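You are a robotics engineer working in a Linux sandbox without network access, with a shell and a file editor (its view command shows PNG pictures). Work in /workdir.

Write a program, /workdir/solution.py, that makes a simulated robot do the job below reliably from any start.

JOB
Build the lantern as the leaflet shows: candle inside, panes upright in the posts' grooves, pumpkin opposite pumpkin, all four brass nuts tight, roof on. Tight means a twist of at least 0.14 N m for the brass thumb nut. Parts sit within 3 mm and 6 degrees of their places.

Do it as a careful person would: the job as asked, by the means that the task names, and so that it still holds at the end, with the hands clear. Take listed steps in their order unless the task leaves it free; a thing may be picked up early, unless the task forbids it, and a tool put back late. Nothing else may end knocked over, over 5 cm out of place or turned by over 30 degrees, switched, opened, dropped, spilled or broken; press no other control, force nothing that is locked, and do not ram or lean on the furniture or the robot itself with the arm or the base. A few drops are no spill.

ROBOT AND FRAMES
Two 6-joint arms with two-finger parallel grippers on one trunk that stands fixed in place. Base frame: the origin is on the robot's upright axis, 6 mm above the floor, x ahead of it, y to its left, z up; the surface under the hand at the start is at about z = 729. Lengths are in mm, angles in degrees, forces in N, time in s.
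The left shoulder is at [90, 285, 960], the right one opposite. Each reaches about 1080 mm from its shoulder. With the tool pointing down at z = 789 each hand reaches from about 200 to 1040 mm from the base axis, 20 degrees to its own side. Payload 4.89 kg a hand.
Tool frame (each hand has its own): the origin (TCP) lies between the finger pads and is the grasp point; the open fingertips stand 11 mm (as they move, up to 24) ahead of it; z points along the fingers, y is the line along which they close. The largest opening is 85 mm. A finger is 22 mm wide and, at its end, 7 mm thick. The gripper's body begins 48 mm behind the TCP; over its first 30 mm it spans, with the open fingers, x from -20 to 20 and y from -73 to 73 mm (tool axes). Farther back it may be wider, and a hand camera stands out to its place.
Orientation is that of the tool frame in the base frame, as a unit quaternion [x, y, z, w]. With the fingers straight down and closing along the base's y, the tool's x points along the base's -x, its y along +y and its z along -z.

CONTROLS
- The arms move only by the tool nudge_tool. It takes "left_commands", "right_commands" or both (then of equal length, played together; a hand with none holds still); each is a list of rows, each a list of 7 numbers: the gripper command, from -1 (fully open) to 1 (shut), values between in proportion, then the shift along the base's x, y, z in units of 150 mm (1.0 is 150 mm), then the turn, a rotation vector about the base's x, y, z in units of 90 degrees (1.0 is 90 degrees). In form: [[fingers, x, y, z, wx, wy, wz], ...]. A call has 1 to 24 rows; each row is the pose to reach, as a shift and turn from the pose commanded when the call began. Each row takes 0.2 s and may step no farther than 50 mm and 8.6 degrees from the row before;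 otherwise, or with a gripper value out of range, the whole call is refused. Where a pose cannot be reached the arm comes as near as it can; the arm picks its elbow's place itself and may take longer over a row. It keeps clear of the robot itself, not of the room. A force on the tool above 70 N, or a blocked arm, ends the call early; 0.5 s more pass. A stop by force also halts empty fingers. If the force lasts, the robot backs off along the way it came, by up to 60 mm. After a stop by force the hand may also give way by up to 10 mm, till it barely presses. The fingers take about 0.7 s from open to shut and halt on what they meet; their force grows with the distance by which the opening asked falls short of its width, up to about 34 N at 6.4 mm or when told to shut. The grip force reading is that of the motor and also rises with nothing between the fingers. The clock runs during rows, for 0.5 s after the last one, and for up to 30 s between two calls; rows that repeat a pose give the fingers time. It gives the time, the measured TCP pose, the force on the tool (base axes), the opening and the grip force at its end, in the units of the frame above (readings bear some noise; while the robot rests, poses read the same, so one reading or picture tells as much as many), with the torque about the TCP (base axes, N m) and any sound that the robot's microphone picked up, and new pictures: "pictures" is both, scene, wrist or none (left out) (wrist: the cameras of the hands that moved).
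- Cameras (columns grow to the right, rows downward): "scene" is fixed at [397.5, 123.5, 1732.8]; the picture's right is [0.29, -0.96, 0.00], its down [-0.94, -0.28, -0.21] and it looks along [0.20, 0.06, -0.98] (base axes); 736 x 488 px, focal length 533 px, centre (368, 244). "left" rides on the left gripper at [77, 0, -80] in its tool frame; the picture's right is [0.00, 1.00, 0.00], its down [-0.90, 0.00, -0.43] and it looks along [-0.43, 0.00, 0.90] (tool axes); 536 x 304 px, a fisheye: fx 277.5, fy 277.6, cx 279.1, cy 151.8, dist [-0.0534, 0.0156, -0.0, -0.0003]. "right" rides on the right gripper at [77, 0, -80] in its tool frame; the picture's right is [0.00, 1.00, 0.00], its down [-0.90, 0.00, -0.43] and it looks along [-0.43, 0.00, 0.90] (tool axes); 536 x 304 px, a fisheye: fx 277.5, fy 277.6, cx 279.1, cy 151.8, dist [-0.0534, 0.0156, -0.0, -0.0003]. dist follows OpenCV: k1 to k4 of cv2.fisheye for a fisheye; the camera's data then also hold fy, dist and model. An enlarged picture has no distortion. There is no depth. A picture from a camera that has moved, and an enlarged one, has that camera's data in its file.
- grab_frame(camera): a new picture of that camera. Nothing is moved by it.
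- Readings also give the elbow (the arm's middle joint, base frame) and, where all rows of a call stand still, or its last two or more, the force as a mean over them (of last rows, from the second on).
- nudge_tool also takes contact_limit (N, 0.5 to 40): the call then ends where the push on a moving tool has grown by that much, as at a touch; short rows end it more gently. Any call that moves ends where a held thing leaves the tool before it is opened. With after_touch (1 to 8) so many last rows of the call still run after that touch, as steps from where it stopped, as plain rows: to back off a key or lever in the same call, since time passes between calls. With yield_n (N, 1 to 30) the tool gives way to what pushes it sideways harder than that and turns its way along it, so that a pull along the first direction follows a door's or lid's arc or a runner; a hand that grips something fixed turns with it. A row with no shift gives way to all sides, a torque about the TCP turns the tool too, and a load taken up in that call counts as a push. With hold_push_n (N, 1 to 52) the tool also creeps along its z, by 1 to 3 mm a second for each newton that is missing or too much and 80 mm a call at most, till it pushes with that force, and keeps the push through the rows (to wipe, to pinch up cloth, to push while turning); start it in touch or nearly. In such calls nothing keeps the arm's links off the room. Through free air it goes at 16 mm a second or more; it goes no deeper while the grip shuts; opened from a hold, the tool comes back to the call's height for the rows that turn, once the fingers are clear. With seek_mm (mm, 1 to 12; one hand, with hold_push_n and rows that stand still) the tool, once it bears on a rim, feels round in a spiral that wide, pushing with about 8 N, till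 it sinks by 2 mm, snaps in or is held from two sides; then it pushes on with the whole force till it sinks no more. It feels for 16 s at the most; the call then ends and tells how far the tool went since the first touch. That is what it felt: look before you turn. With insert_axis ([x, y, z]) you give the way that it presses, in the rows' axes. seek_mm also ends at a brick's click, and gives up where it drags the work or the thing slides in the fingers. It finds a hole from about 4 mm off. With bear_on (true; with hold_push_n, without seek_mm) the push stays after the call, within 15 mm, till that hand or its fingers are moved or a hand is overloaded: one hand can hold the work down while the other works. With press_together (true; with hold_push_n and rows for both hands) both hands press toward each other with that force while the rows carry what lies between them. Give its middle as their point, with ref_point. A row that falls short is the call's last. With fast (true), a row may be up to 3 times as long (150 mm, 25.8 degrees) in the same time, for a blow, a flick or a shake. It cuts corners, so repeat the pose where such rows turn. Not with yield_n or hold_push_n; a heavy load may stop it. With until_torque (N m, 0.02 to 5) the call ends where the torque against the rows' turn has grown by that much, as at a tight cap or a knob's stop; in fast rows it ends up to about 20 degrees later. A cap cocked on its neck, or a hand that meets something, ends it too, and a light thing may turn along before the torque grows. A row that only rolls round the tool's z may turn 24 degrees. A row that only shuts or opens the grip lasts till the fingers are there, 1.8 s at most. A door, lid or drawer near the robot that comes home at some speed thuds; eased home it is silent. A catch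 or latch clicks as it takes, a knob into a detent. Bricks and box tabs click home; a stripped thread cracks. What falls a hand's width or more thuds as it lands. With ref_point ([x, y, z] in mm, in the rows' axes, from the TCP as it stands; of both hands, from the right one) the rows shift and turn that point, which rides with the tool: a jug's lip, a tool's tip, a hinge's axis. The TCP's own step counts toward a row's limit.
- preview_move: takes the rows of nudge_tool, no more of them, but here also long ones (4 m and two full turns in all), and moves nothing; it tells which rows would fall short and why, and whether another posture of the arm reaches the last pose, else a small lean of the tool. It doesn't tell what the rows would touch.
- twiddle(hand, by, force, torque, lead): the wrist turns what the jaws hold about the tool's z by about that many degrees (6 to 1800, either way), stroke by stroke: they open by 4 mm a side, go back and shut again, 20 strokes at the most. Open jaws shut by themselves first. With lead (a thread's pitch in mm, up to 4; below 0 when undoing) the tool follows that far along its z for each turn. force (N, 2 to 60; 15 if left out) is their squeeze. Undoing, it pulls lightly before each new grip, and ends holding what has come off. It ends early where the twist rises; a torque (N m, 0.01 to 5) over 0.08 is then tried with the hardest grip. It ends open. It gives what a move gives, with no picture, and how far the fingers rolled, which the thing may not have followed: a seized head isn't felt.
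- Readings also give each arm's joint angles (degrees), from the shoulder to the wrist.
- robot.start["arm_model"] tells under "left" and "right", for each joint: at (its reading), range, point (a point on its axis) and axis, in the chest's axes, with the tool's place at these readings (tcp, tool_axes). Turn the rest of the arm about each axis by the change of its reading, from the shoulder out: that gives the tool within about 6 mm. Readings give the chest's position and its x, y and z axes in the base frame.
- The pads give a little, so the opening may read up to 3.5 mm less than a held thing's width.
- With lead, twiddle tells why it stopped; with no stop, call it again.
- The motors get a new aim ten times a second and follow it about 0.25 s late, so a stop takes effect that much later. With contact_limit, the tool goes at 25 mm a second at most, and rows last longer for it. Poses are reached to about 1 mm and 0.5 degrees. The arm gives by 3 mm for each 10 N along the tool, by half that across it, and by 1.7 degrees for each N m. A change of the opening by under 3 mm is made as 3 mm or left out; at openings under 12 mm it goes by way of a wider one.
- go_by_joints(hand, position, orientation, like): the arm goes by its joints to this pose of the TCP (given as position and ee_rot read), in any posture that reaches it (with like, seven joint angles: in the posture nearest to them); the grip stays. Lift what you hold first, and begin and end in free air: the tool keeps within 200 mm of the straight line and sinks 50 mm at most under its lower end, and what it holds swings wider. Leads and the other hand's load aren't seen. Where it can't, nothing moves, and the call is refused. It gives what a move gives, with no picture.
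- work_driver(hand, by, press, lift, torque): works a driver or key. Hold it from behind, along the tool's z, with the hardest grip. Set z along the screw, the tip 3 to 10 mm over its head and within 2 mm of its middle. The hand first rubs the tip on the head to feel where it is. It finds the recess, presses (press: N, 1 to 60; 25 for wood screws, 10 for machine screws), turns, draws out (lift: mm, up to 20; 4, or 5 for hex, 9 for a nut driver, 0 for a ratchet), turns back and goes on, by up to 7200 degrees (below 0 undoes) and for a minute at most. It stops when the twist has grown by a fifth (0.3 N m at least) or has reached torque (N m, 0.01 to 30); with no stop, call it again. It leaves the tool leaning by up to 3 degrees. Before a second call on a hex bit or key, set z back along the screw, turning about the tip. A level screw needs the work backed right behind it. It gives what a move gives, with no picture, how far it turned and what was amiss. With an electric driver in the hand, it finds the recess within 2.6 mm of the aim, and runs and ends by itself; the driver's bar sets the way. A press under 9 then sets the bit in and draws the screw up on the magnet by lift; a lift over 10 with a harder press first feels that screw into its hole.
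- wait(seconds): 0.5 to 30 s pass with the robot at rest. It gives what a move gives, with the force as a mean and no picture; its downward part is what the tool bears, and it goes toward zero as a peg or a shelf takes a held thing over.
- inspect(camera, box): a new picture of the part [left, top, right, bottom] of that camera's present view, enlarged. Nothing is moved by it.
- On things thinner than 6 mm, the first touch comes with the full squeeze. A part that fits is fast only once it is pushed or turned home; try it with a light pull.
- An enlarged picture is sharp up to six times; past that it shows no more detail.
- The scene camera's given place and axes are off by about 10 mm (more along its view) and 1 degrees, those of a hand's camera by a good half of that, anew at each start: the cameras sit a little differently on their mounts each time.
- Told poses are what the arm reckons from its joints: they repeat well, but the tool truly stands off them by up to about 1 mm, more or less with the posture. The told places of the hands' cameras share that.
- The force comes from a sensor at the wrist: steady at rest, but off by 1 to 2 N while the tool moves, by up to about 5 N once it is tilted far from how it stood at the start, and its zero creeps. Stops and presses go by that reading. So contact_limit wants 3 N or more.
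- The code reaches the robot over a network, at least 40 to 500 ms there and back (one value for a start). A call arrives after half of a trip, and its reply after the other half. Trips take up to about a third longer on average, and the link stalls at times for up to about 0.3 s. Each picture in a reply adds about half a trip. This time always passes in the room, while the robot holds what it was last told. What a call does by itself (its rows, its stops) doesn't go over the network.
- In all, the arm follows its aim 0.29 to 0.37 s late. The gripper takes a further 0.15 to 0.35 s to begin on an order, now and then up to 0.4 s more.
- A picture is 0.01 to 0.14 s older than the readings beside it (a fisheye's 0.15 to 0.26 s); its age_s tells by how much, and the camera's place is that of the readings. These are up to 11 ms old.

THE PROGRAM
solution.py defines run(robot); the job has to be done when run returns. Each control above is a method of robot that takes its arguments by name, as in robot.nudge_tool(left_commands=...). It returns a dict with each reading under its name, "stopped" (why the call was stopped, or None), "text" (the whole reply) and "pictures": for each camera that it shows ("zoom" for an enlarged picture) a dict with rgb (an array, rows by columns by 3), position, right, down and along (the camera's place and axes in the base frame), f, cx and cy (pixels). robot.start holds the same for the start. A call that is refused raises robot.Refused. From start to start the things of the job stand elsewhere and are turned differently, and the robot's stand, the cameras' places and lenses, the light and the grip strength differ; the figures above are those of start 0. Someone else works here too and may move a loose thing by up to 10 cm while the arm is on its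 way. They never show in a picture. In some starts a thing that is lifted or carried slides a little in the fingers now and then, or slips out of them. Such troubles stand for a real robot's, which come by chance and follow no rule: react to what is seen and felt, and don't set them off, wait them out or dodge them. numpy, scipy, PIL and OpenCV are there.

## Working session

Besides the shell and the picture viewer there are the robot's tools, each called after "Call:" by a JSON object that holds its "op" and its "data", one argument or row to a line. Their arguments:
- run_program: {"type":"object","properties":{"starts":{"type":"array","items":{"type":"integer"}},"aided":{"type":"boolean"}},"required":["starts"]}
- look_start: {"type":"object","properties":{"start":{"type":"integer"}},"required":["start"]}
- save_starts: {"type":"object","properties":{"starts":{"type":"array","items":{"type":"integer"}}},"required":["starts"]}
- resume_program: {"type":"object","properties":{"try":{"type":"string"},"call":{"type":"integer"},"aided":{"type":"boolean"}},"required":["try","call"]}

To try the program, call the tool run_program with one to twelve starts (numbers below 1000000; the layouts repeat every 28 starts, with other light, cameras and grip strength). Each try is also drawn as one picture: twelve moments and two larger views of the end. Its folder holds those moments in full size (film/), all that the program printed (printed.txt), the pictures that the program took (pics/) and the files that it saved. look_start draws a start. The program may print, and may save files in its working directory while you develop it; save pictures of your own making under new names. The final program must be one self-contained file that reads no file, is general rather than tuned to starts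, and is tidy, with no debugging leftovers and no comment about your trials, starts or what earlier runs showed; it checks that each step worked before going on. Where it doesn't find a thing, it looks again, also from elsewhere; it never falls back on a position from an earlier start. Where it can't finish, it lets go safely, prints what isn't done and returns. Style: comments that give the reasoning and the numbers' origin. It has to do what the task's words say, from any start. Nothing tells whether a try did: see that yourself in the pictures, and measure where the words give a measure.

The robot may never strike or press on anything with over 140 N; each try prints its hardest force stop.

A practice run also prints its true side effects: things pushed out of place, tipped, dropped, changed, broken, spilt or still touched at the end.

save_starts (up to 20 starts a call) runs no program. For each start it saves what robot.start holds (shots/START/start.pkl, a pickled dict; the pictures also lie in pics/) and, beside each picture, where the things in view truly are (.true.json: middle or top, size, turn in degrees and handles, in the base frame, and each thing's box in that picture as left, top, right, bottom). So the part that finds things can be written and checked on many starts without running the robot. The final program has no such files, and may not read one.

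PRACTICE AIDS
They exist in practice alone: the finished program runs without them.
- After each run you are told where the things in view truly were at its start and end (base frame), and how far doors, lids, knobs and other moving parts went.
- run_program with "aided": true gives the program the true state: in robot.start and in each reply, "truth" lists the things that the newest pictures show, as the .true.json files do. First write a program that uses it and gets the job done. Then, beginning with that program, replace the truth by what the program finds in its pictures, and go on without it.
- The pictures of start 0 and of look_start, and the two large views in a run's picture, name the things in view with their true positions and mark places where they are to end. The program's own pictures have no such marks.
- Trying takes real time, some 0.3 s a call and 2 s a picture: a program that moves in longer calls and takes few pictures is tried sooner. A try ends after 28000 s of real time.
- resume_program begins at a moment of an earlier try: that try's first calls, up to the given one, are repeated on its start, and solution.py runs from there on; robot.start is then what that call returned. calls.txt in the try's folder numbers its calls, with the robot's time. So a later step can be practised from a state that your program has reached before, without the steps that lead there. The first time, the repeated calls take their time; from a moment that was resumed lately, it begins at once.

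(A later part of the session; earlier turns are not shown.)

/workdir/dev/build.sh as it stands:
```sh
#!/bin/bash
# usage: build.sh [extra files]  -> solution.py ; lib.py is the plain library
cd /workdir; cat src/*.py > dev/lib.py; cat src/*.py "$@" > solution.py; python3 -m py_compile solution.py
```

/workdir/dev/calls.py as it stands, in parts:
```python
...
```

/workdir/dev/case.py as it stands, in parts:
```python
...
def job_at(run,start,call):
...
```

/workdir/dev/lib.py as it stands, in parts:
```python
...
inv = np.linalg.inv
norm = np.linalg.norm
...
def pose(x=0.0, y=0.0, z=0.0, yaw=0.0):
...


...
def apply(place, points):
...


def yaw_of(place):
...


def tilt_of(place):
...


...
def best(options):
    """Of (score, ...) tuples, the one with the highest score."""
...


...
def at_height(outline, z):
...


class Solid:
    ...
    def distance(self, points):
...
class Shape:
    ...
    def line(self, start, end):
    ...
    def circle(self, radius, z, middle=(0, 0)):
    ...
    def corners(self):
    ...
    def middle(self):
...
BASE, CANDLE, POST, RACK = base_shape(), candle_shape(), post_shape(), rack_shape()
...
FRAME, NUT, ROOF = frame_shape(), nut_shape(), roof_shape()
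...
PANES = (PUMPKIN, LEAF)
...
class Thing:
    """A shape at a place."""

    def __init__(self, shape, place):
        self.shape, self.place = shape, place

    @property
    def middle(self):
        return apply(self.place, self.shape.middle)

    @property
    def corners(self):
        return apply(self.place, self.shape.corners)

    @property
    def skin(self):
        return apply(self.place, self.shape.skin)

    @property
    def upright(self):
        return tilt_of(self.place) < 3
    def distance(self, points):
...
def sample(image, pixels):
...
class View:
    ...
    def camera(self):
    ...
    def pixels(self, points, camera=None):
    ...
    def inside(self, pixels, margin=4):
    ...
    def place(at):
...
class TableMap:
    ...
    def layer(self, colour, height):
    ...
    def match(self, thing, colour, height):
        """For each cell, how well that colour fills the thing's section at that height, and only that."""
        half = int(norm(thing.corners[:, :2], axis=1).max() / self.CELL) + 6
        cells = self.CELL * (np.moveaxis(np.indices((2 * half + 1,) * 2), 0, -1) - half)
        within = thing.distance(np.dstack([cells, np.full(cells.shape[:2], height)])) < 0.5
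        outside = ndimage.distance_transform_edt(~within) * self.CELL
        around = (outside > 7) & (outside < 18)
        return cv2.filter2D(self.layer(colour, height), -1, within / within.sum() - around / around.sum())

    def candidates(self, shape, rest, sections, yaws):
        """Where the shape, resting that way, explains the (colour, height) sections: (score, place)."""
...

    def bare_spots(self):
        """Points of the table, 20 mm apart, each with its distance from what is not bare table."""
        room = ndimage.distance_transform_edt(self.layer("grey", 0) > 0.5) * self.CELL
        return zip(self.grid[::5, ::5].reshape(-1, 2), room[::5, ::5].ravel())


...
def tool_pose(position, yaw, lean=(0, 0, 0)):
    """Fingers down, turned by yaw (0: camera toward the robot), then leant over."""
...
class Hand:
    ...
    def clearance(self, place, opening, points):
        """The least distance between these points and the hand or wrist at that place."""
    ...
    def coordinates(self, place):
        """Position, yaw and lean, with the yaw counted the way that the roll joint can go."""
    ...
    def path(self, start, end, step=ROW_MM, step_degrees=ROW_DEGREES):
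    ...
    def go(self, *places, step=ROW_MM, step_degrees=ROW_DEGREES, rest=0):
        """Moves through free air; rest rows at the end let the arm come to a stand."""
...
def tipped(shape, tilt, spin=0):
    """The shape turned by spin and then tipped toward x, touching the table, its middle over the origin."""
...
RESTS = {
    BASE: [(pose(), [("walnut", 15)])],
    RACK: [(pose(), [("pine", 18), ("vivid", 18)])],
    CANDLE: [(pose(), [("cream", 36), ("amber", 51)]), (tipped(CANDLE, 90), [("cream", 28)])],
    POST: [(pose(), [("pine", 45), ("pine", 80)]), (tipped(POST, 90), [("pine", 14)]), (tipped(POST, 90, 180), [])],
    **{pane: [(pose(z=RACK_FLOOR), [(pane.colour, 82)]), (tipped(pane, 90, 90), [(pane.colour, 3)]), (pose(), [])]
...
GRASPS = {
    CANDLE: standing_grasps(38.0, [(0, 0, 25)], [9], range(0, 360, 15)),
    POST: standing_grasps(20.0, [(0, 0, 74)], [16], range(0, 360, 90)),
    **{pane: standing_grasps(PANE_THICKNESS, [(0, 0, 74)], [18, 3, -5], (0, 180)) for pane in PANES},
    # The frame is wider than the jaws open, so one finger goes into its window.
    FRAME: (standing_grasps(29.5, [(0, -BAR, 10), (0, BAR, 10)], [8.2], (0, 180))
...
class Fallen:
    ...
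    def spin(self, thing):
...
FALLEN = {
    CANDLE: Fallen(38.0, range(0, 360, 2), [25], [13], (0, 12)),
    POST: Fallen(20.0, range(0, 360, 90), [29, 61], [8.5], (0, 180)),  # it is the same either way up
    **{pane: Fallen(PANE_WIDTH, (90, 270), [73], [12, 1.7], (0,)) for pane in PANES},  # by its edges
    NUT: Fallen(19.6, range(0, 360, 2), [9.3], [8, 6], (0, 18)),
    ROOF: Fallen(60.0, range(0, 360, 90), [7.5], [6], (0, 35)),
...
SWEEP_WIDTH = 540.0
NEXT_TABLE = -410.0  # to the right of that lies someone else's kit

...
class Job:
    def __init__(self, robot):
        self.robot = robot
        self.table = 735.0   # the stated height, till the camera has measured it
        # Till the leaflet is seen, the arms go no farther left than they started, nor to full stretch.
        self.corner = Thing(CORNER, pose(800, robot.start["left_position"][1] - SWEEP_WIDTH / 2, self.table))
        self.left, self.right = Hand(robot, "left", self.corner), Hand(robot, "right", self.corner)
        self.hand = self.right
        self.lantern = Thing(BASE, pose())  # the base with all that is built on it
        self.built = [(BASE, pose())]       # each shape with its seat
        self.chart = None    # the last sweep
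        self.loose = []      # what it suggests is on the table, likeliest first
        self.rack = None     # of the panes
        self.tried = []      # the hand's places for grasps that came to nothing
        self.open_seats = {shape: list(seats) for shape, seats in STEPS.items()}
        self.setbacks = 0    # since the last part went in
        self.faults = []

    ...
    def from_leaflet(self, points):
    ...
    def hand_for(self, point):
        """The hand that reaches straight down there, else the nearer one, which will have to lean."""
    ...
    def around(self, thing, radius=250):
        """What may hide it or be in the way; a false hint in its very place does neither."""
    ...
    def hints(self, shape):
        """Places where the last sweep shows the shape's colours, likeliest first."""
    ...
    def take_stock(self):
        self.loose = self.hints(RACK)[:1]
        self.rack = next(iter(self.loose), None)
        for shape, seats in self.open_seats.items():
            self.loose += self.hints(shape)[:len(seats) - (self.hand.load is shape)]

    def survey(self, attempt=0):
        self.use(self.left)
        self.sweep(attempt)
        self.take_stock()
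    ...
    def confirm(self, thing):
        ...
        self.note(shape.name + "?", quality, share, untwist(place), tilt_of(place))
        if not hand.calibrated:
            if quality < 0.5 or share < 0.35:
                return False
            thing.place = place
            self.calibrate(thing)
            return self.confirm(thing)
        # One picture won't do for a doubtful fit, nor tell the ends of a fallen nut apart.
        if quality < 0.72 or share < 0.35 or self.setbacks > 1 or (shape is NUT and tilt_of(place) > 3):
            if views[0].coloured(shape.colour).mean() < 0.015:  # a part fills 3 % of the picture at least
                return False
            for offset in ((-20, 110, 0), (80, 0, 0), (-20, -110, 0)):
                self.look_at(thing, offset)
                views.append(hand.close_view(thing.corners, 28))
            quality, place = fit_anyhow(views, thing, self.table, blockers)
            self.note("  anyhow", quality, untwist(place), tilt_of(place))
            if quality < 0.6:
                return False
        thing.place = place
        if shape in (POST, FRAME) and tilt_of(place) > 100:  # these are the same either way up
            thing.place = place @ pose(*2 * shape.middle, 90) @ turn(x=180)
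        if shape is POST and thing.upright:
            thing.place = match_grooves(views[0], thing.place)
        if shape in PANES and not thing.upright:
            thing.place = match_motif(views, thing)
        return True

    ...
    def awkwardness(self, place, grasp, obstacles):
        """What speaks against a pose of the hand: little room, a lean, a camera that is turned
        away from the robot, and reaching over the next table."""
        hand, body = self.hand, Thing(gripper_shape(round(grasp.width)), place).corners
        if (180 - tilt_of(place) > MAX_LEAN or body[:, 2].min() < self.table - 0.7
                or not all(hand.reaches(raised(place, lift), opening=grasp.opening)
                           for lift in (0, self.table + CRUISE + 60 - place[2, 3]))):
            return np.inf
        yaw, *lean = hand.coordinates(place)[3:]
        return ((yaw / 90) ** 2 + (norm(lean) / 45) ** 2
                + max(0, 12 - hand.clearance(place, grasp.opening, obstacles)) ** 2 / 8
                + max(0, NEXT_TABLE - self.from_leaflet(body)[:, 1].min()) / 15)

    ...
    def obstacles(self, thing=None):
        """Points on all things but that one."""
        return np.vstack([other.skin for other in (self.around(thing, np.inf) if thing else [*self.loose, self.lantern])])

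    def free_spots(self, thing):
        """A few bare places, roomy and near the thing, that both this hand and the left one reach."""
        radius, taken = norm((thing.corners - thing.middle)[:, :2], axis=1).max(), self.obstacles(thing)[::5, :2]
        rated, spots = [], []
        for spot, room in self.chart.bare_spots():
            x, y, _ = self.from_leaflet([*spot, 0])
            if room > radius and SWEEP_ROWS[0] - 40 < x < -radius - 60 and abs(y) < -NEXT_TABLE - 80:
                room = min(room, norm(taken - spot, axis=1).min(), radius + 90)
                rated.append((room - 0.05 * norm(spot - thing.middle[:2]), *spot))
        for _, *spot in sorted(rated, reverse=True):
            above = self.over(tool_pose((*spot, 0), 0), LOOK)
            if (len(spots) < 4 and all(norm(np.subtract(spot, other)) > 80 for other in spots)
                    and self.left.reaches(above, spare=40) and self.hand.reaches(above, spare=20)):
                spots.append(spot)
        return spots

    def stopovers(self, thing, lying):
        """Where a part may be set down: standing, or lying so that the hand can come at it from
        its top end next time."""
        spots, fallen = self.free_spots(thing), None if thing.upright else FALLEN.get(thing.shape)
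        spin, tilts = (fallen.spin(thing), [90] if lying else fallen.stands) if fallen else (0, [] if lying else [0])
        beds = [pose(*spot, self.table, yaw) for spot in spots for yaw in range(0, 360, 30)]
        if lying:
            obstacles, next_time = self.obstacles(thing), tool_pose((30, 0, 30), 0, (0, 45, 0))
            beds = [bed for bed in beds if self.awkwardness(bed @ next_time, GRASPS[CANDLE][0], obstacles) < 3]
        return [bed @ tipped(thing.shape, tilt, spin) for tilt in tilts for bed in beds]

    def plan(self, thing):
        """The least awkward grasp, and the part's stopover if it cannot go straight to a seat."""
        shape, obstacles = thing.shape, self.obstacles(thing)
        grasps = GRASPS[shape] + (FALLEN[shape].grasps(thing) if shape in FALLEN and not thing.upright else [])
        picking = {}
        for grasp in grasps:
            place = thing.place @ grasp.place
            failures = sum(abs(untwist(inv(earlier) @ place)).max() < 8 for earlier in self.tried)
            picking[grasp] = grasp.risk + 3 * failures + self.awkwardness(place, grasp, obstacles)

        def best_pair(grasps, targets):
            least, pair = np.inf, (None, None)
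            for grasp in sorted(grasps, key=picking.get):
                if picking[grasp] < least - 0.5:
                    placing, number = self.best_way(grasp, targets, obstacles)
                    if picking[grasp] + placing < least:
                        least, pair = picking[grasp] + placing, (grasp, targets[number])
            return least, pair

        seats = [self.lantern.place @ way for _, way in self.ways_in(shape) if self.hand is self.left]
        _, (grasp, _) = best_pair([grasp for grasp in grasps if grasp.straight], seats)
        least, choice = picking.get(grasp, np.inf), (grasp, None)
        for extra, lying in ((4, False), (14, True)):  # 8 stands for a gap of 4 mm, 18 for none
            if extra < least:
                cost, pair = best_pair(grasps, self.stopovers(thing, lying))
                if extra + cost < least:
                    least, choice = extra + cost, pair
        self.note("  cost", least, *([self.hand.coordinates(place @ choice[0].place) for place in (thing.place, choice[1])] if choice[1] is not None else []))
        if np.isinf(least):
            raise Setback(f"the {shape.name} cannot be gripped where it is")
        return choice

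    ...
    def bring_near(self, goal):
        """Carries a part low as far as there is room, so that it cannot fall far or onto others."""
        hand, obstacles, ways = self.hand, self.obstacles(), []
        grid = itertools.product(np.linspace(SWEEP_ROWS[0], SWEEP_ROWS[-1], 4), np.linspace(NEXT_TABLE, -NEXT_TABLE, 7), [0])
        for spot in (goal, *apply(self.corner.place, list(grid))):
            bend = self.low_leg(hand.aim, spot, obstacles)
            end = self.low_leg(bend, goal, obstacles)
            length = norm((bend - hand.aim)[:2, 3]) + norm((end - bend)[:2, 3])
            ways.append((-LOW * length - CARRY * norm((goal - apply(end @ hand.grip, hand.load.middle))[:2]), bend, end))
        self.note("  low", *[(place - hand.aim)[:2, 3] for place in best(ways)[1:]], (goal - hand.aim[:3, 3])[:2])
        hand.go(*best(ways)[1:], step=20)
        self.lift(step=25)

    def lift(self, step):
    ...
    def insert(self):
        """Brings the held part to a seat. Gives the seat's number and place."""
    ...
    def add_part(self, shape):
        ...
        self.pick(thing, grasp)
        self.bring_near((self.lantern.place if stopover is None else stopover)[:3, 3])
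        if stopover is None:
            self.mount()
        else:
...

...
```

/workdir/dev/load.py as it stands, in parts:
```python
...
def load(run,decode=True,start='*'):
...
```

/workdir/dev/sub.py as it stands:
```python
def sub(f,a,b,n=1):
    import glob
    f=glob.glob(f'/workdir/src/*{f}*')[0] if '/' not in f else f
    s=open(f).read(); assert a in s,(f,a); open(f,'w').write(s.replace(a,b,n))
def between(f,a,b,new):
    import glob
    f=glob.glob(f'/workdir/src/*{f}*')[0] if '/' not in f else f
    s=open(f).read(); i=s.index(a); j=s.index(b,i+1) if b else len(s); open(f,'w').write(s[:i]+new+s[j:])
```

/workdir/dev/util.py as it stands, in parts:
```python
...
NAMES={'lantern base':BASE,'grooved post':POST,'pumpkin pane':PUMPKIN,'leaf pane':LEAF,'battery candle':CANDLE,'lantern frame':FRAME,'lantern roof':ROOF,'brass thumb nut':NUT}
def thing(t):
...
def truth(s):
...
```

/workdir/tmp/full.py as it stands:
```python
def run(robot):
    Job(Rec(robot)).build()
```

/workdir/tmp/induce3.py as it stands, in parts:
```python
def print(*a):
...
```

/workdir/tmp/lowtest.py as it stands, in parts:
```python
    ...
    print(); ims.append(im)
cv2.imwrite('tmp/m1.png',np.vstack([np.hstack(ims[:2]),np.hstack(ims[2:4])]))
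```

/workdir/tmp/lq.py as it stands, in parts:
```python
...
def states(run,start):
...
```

```bash
cd /workdir && python3 - <<'E'
import sys; sys.path.insert(0,'dev')
from case import *
Lf=pickle.load(open('tmp/leaflets.pkl','rb')); print(Lf[0])
for c in (450,495,590,617,658,692):
    j=job_at(26,77,c); print(c,[(t.shape.name[:4],t.middle.round(),round(yaw_of(t.place))) for t in j.loose if t.shape in (RACK,*PANES)])
j=job_at(26,77,658)
for c in (450,617,658):
    j=job_at(26,77,c); print([(round(s,2),p[:2,3].round()) for s,p in j.chart.candidates(RACK,*RESTS[RACK][0],np.arange(0,180,7.5)) if s>.25])
print(j.corner.place)
E
python3 dev/calls.py 26 77 1529 1604 | grep -v -e inspect -e grab | cut -c1-130 | grep -v "w 85.0"
```

```text
(804, 212, 1)
450 [('rack', array([555., 386., 740.]), 112), ('pump', array([575., 394., 778.]), 112), ('pump', array([535., 378., 778.]), 112), ('leaf', array([495., 354., 778.]), 112), ('leaf', array([615., 410., 778.]), 112)]
495 [('rack', array([554., 386., 740.]), 112), ('pump', array([578., 394., 778.]), 112), ('pump', array([574., 422., 731.]), -165), ('leaf', array([490., 358., 778.]), 112), ('leaf', array([614., 414., 778.]), 112)]
590 [('rack', array([431., 562., 740.]), 0), ('pump', array([355., 462., 778.]), 7), ('leaf', array([435., 558., 778.]), 0), ('leaf', array([751., 582., 778.]), 30)]
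617 [('rack', array([712., 214., 740.]), 38), ('pump', array([572., 286., 731.]), -172), ('leaf', array([668., 238., 731.]), 172), ('leaf', array([ 728., -198.,  778.]), 105)]
658 [('rack', array([708., 223., 740.]), 75), ('pump', array([572., 287., 731.]), -172), ('leaf', array([668., 239., 731.]), 172), ('leaf', array([628., 263., 778.]), 98)]
692 [('pump', array([580., 487., 772.]), -90), ('rack', array([708., 223., 740.]), 75), ('leaf', array([668., 239., 731.]), 172), ('leaf', array([628., 263., 778.]), 98)]
[(0.55, array([555., 386.])), (0.58, array([ 579., -338.])), (0.3, array([679.,  50.]))]
[(0.57, array([ 580., -338.])), (0.27, array([ 604., -506.])), (0.27, array([656.,  42.])), (0.27, array([688.,  86.])), (0.35, array([712., 214.]))]
[(0.57, array([ 580., -337.])), (0.26, array([604., 263.])), (0.3, array([652.,  39.])), (0.27, array([700.,  87.])), (0.33, array([708., 223.]))]
[[  1.    -0.03   0.   784.63]
 [  0.03   1.     0.   210.11]
 [  0.     0.     1.   729.06]
 [  0.     0.     0.     1.  ]]
1539 17  736.9 -164.4 909.5 | -114.3 16.2 -31.6 |F 0.9 -0.6 -0.4 |T 0.06 0.1 -0.06 |w 30.8 0.1 
1540 13 c 737.7 -164.7 802.2 | -114.1 16.3 -31.5 |F 1.1 -0.3 -1.0 |T -0.02 0.16 -0.05 |w 30.8 0.1 row 12 (right hand): the force o
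1541 3  737.6 -164.5 802.4 | -114.1 16.3 -31.6 |F 1.2 -0.2 -0.2 |T -0.01 0.13 -0.05 |w 30.8 0.1 
1542 7  737.6 -164.6 929.1 | -114.1 16.3 -31.6 |F 0.4 -0.7 -0.3 |T 0.07 0.05 -0.03 |w 30.8 0.0 
1583 8  746.1 -184.2 909.4 | -33.3 39.5 22.6 |F 3.0 0.4 -2.3 |T 0.03 0.51 0.13 |w 30.8 0.0 
1584 13 c 745.8 -184.3 783.3 | -33.4 39.5 22.8 |F 2.0 1.4 -1.2 |T -0.1 0.29 0.19 |w 30.8 0.2 
1586 3 c 745.3 -184.0 759.2 | -33.4 39.5 22.8 |F 2.1 1.3 -1.5 |T -0.1 0.35 0.19 |w 30.8 0.0 
1587 2  745.5 -184.1 756.0 | -33.4 39.5 22.8 |F 1.5 1.5 -1.3 |T -0.12 0.27 0.19 |w 30.8 0.2 
1588 3  746.9 -184.9 756.0 | -34.2 39.5 23.5 |F 1.5 1.1 -1.2 |T -0.09 0.27 0.14 |w 30.8 0.1 
1589 3  746.8 -183.6 755.9 | -34.2 39.5 23.5 |F 1.9 1.3 -1.2 |T -0.12 0.28 0.16 |w 30.8 0.0 
1590 3  746.0 -184.8 756.7 | -34.2 39.5 23.5 |F 1.2 2.0 -1.6 |T -0.17 0.24 0.21 |w 30.8 0.1 
1591 3  746.0 -184.8 756.7 | -34.2 39.5 23.5 |F 1.6 1.8 -1.7 |T -0.14 0.28 0.19 |w 18.3 25.5 
1592 5  745.7 -184.8 800.5 | -34.2 39.5 23.5 |F 2.2 1.4 -2.6 |T -0.07 0.4 0.19 |w 18.3 24.6 
1593 8  592.7 -210.4 801.6 | -34.1 39.5 23.3 |F 2.4 0.9 -2.0 |T -0.04 0.39 0.16 |w 18.3 24.6 
1594 5  593.6 -210.5 911.8 | -34.2 39.6 23.4 |F 2.3 1.5 -2.4 |T -0.11 0.41 0.2 |w 18.3 23.8 
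1595 15  499.5 36.7 910.7 | 39.0 -37.4 26.6 |F 0.5 -0.5 0.4 |T 0.02 0.11 0.13 |w 18.3 25.0 
1597 11  499.1 36.9 764.9 | 39.2 -37.9 26.7 |F 0.2 -0.2 0.6 |T -0.03 0.13 0.09 |w 18.3 24.8 
1598 3  499.9 36.8 765.2 | 39.2 -37.9 26.7 |F 0.5 0.2 0.7 |T -0.07 0.17 0.07 |w 18.3 24.9 
1599 3  499.3 37.6 764.6 | 39.2 -37.9 26.7 |F 0.6 0.2 0.3 |T -0.06 0.14 0.04 |w 18.3 24.9 
1600 3  499.4 37.6 764.2 | 39.2 -37.9 26.7 |F 0.6 -0.3 0.6 |T -0.01 0.15 0.1 |w 18.3 24.7 
1601 13 c 499.4 37.5 756.3 | 39.2 -37.9 26.7 |F 0.3 0.0 2.0 |T -0.05 0.13 0.08 |w 18.3 24.5 row 12 (right hand): the force on the 
1602 3  499.4 37.5 756.3 | 39.2 -37.9 26.7 |F 0.4 -0.1 1.1 |T -0.06 0.15 0.08 |w 29.6 0.1 
1603 9  499.5 37.5 929.0 | 39.2 -37.8 26.7 |F 0.8 0.1 0.1 |T -0.01 0.11 0.06 |w 29.6 0.1 
```

```bash
cd /workdir && python3 - <<'E'
import sys; sys.path.insert(0,'dev')
from case import *
rows=[]
for run,starts in ((24,range(56,68)),(25,range(68,74)),(26,range(74,78))):
  for s in starts:
    S=states(run,s); j=job_at(run,s,min(S)); C=j.corner.place
    g=np.moveaxis(np.mgrid[120:-460:-1.5,-320:-560:-1.5],0,-1); P=apply(C,np.dstack([g,np.full(g.shape[:2],40.)]))
    acc=0;tot=1e-9
    for v in j.chart.views:
        px=v.pixels(P); w=(300/norm(P-v.camera[:3,3],axis=2))**40*v.inside(px)*sample(v.unblocked,px)
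        acc=acc+w[...,None]*sample(v.picture['rgb'],px); tot=tot+w
    im=(acc/tot[...,None]).astype(np.uint8)[...,::-1].copy(); cv2.line(im,(60,0),(60,400),(0,0,255),1); cv2.putText(im,str(s),(2,14),0,.5,(0,0,0)); rows.append(im)
cv2.imwrite('tmp/m1.png',np.vstack([np.hstack(rows[:11]),np.hstack(rows[11:22])]))
for s in range(3):
  for c in ['scene','right']:
    for t in json.load(open(f'/workdir/shots/{s}/pics/000_{c}.true.json'))['things']:
        if t['name'] not in NAMES: print(t)
E
```

```text
(no output)
```

View /workdir/tmp/m1.png

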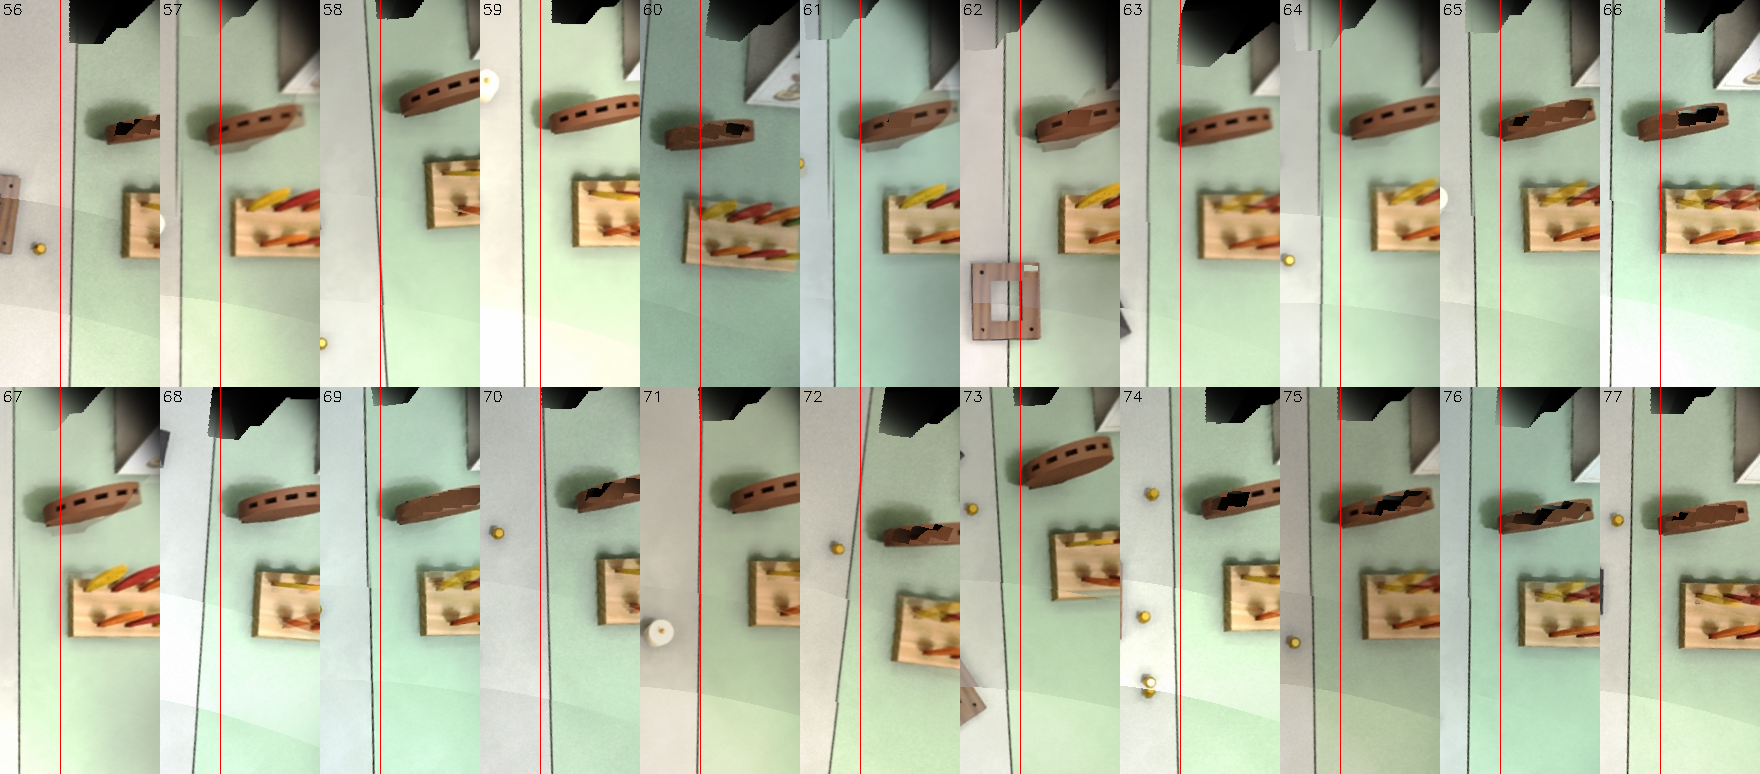

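```bash
cd /workdir && cat > tmp/strange.py <<'E'
import sys,time; sys.path.insert(0,'dev')
from case import *
rows=[]
for run,starts in ((24,range(56,66)),(25,range(70,74)),(26,(74,77))):
  for s in starts:
    S=states(run,s); j=job_at(run,s,min(S)); C=j.corner.place; t0=time.time()
    P=np.vstack([at_height(j.chart.grid[j.chart.layer("vivid",h)>0.8],j.table+h) for h in range(10,120,15)])
    known=[*j.loose,j.lantern]
    ok=j.corner.distance(P)>10
    for t in known: ok&=norm((P-t.middle)[:,:2],axis=1)>norm((t.corners-t.middle)[:,:2],axis=1).max()+15
    im=np.full((230,400,3),255,np.uint8)
    def px(p): q=apply(inv(C),p); return (int(170-q[1]*.3),int(40-q[0]*.3))
    for p in P[ok]: h=p[2]-j.table; cv2.circle(im,px(p),1,(int(255-2*h),100,int(2.2*h)),-1)
    for t in known: cv2.polylines(im,[cv2.convexHull(np.array([px(p) for p in t.corners]))],True,(0,0,0))
    cv2.putText(im,f'{s} {ok.sum()} {time.time()-t0:.1f}',(2,14),0,.5,(0,0,0)); im[-1]=im[:,-1]=0; rows.append(im)
cv2.imwrite('tmp/m1.png',np.vstack([np.hstack(rows[i:i+4]) for i in range(0,16,4)]))
E
python3 tmp/strange.py
```

```text
(no output)
```

View /workdir/tmp/m1.png

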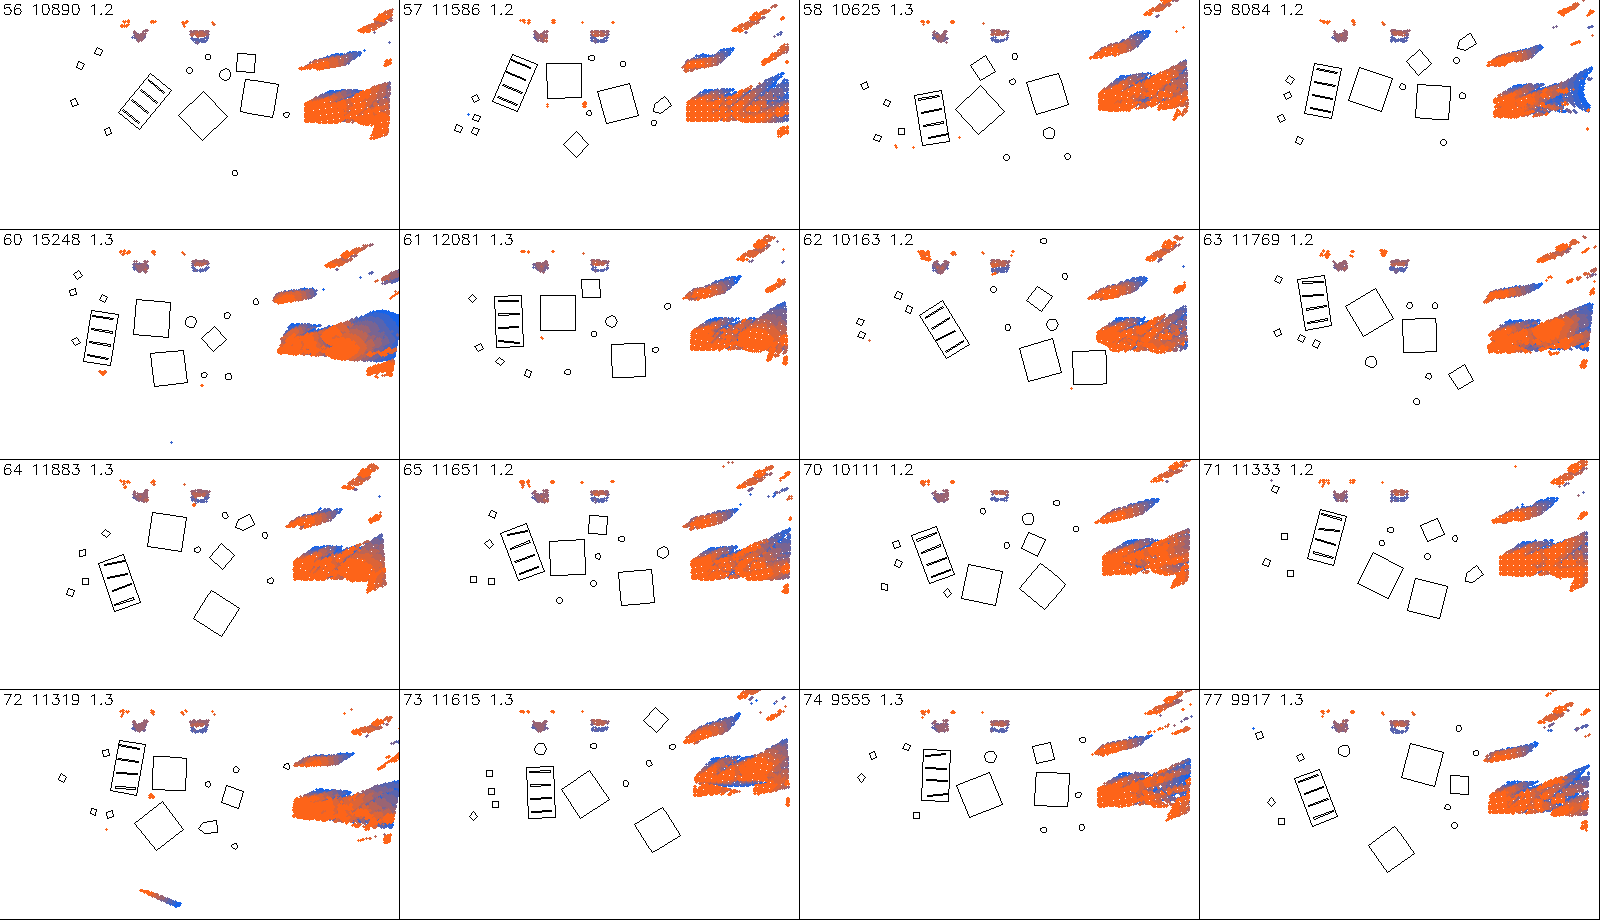

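```bash
cd /workdir && cat > tmp/e2.py <<'E'
from sub import *
sub('25_','''    def bare_spots(self):''','''    def filled(self):
        """Points over the table where all pictures show something colourful."""
        return np.vstack([at_height(self.grid[self.layer("vivid", height) > 0.85][::3], self.table + height)
                          for height in range(10, 120, 15)])

    def bare_spots(self):''')
sub('10_','''    @property
    def upright(self):''','''    @property
    def radius(self):
        """Seen from above."""
        return norm((self.corners - self.middle)[:, :2], axis=1).max()

    @property
    def upright(self):''')
sub('25_','''half = int(norm(thing.corners[:, :2], axis=1).max() / self.CELL) + 6''','''half = int(norm(thing.corners[:, :2], axis=1).max() / self.CELL) + 6''')
sub('40_','''NEXT_TABLE = -410.0  # to the right of that lies someone else's kit''','''NEXT_TABLE = -410.0  # about there, within 80 mm, begins someone else's kit''')
sub('40_','''        self.rack = None     # of the panes
''','''        self.rack = None     # of the panes
        self.foreign = np.zeros((0, 3))  # points on the nearest things of that other kit
''')
sub('40_','''            self.loose += self.hints(shape)[:len(seats) - (self.hand.load is shape)]
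''','''            self.loose += self.hints(shape)[:len(seats) - (self.hand.load is shape)]
        points = self.chart.filled()
        own = [norm((points - thing.middle)[:, :2], axis=1) < thing.radius + 15 for thing in (*self.loose, self.lantern)]
        self.foreign = points[~np.any(own, axis=0) & (abs(self.from_leaflet(points)[:, 1] - NEXT_TABLE + 50) < 120)]
''')
sub('40_','''        """What speaks against a pose of the hand: little room, a lean, a camera that is turned
        away from the robot, and reaching over the next table."""''','''        """What speaks against a pose of the hand: a camera that is turned away from the robot,
        a lean, and little room."""''')
sub('40_','''                + max(0, 12 - hand.clearance(place, grasp.opening, obstacles)) ** 2 / 8
                + max(0, NEXT_TABLE - self.from_leaflet(body)[:, 1].min()) / 15)''','''                + max(0, 12 - hand.clearance(place, grasp.opening, obstacles)) ** 2 / 8)''')
sub('40_','''        return np.vstack([other.skin for other in (self.around(thing, np.inf) if thing else [*self.loose, self.lantern])])''','''        others = self.around(thing, np.inf) if thing else [*self.loose, self.lantern]
        return np.vstack([self.foreign, *(other.skin for other in others)])''')
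sub('40_','''radius, taken = norm((thing.corners - thing.middle)[:, :2], axis=1).max(), self.obstacles(thing)[::5, :2]''','''radius, taken = thing.radius, self.obstacles(thing)[::5, :2]''')
between('40_','''    def stopovers(''','''    def plan(''','''    def stopovers(self, thing, tilts, spin):
        """Where a part may be set down with one of these tilts. It is laid flat only so that
        the hand can come at it from its top end next time."""
        beds = [pose(*spot, self.table, yaw) for spot in self.free_spots(thing) for yaw in range(0, 360, 30)]
        if 90 in tilts:
            obstacles, next_time = self.obstacles(thing), tool_pose((30, 0, 30), 0, (0, 45, 0))
            beds = [bed for bed in beds if self.awkwardness(bed @ next_time, GRASPS[CANDLE][0], obstacles) < 3]
        return [bed @ tipped(thing.shape, tilt, spin) for tilt in tilts for bed in beds]

''')
sub('40_','''        grasps = GRASPS[shape] + (FALLEN[shape].grasps(thing) if shape in FALLEN and not thing.upright else [])
        picking = {}
''','''        fallen = None if thing.upright else FALLEN.get(shape)
        grasps, picking = GRASPS[shape] + (fallen.grasps(thing) if fallen else []), {}
''')
sub('40_','''        for extra, lying in ((4, False), (14, True)):  # 8 stands for a gap of 4 mm, 18 for none
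            if extra < least:
                cost, pair = best_pair(grasps, self.stopovers(thing, lying))''','''        # A stopover costs extra, where 8 stands for a gap of 4 mm and 18 for none.
        ways = [(4, fallen.stands), (14, [90]), (24, [180] * (shape is NUT))] if fallen else [(4, [0])]
        for extra, tilts in ways:
            if extra < least:
                cost, pair = best_pair(grasps, self.stopovers(thing, tilts, fallen.spin(thing) if fallen else 0))''')
sub('35_','''(90, 270), [73], [12, 1.7]''','''(90, 270), [13, 73], [12, 1.7]''')
sub('40_','''        if quality < 0.72 or share < 0.35 or self.setbacks > 1 or (shape is NUT and tilt_of(place) > 3):''','''        doubtful = quality < 0.72 or share < 0.35
        if doubtful or self.setbacks > 1 or (shape is NUT and tilt_of(place) > 3):''')
sub('40_','''            if quality < 0.6:
                return False
        thing.place = place''','''            if quality < (0.6 if doubtful else 0.5):
                return False
        thing.place = place''')
sub('40_','''np.linspace(NEXT_TABLE, -NEXT_TABLE, 7), [0])''','''np.linspace(-SWEEP_WIDTH / 2, SWEEP_WIDTH / 2, 6), [0])''')
sub('40_','''        hand.go(*best(ways)[1:], step=20)
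        self.lift(step=25)
''','''        hand.go(*best(ways)[1:], step=20)
''')
sub('40_','''        self.bring_near((self.lantern.place if stopover is None else stopover)[:3, 3])
''','''        if grasp.straight and not self.setbacks:  # else things may lie where the sweep does not tell
            self.bring_near((self.lantern.place if stopover is None else stopover)[:3, 3])
        self.lift(step=25)
''')
E
PYTHONPATH=dev python3 tmp/e2.py && dev/build.sh && cat > tmp/plantest.py <<'E'
import sys,time; sys.path.insert(0,'dev')
from case import *
for run,starts in ((24,range(56,68)),(25,range(68,74)),(26,range(74,78))):
  for s in starts:
    S=states(run,s); j=job_at(run,s,min(S)); j.take_stock(); F=j.foreign; out=[]
    for th in j.loose:
        if j.from_leaflet(th.middle)[1]>-300: continue
        j.hand=j.hand_for(th.middle); r=[]
        for f in (F[:0],F):
            j.foreign=f; got=[]; j.note=lambda *a:got.append(a); g,so=j.plan(th); c=j.hand.coordinates(th.place@g.place)
            r.append(f'{got[0][1]:.0f} y{c[3]:.0f} l{norm(c[4:]):.0f} c{min(99,j.hand.clearance(th.place@g.place,g.opening,F)):.0f}')
        out.append(f'{th.shape.name} {j.hand.side[0]} '+(r[0] if r[0]==r[1] else ' -> '.join(r)))
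    print(s,len(F),' | '.join(out))
E
python3 tmp/plantest.py
```

```text
56 1533 nut l 0 y0 l0 c2 -> 0 y45 l0 c11
57 2141 candle l 6 y-53 l35 c53
58 1797 nut l 0 y0 l0 c99
59 1736 candle r 6 y-52 l35 c51 | nut l 0 y-0 l0 c49
60 2354 
61 1912 nut r 4 y0 l0 c10 -> 4 y0 l15 c26
62 1871 frame l 0 y0 l0 c12 | nut r 4 y-0 l0 c42
63 2100 roof l 0 y7 l0 c63
64 1982 nut r 4 y-0 l0 c16 | nut l 0 y0 l0 c18
65 1947 candle l 0 y-0 l0 c36
66 2139 
67 1979 
68 1908 roof r 4 y7 l0 c99
69 1713 nut l 0 y0 l0 c49
70 1584 nut l 0 y-0 l0 c14
71 1854 candle l 15 y-53 l0 c25
72 1947 nut l 0 y0 l0 c-6 -> 2 y-45 l0 c8
73 1997 nut l 0 y0 l0 c-2 -> 4 y0 l15 c18
74 1845 nut r 4 y-0 l0 c10 -> 4 y-0 l15 c18 | nut l 1 y90 l0 c-15 -> 1 y-90 l0 c13 | nut l 0 y0 l0 c36
75 2115 nut l 0 y0 l0 c-2 -> 4 y45 l15 c19
76 2027 nut l 0 y0 l0 c60
77 1943 nut l 0 y0 l0 c-10 -> 5 y-45 l15 c15
```

```bash
cd /workdir && cat > tmp/hintcheck.py <<'E'
import sys,time; sys.path.insert(0,'dev')
from case import *
import re
for d in sorted(sum((glob.glob(f'runs/{int(r):03d}_start*') for r in sys.argv[1:]),[])):
    run,s=map(int,re.findall(r'\d+',d))
    S=states(run,s); j=job_at(run,s,min(S)); out=[]; T=truth(s)
    for t in T:
        if t.shape is BASE: continue
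        d,h=min([(norm((t.middle-h.middle)[:2]),h) for h in j.loose if h.shape is t.shape]+[(999,t)],key=lambda x:x[0])
        if d>9 or not h.upright: out.append(f'{t.shape.name} {d:.0f} {"" if h.upright else "lying"}')
    if out: print(s,len(T),out)
E
python3 tmp/hintcheck.py 24 25 26; dev/build.sh dev/rec.py dev/hooks.py tmp/full.py
```

```text
57 17 ['candle 3 lying']
59 17 ['candle 4 lying']
64 17 ['candle 1 lying']
68 17 ['candle 4 lying']
71 17 ['candle 2 lying']
72 17 ['candle 1 lying']
```

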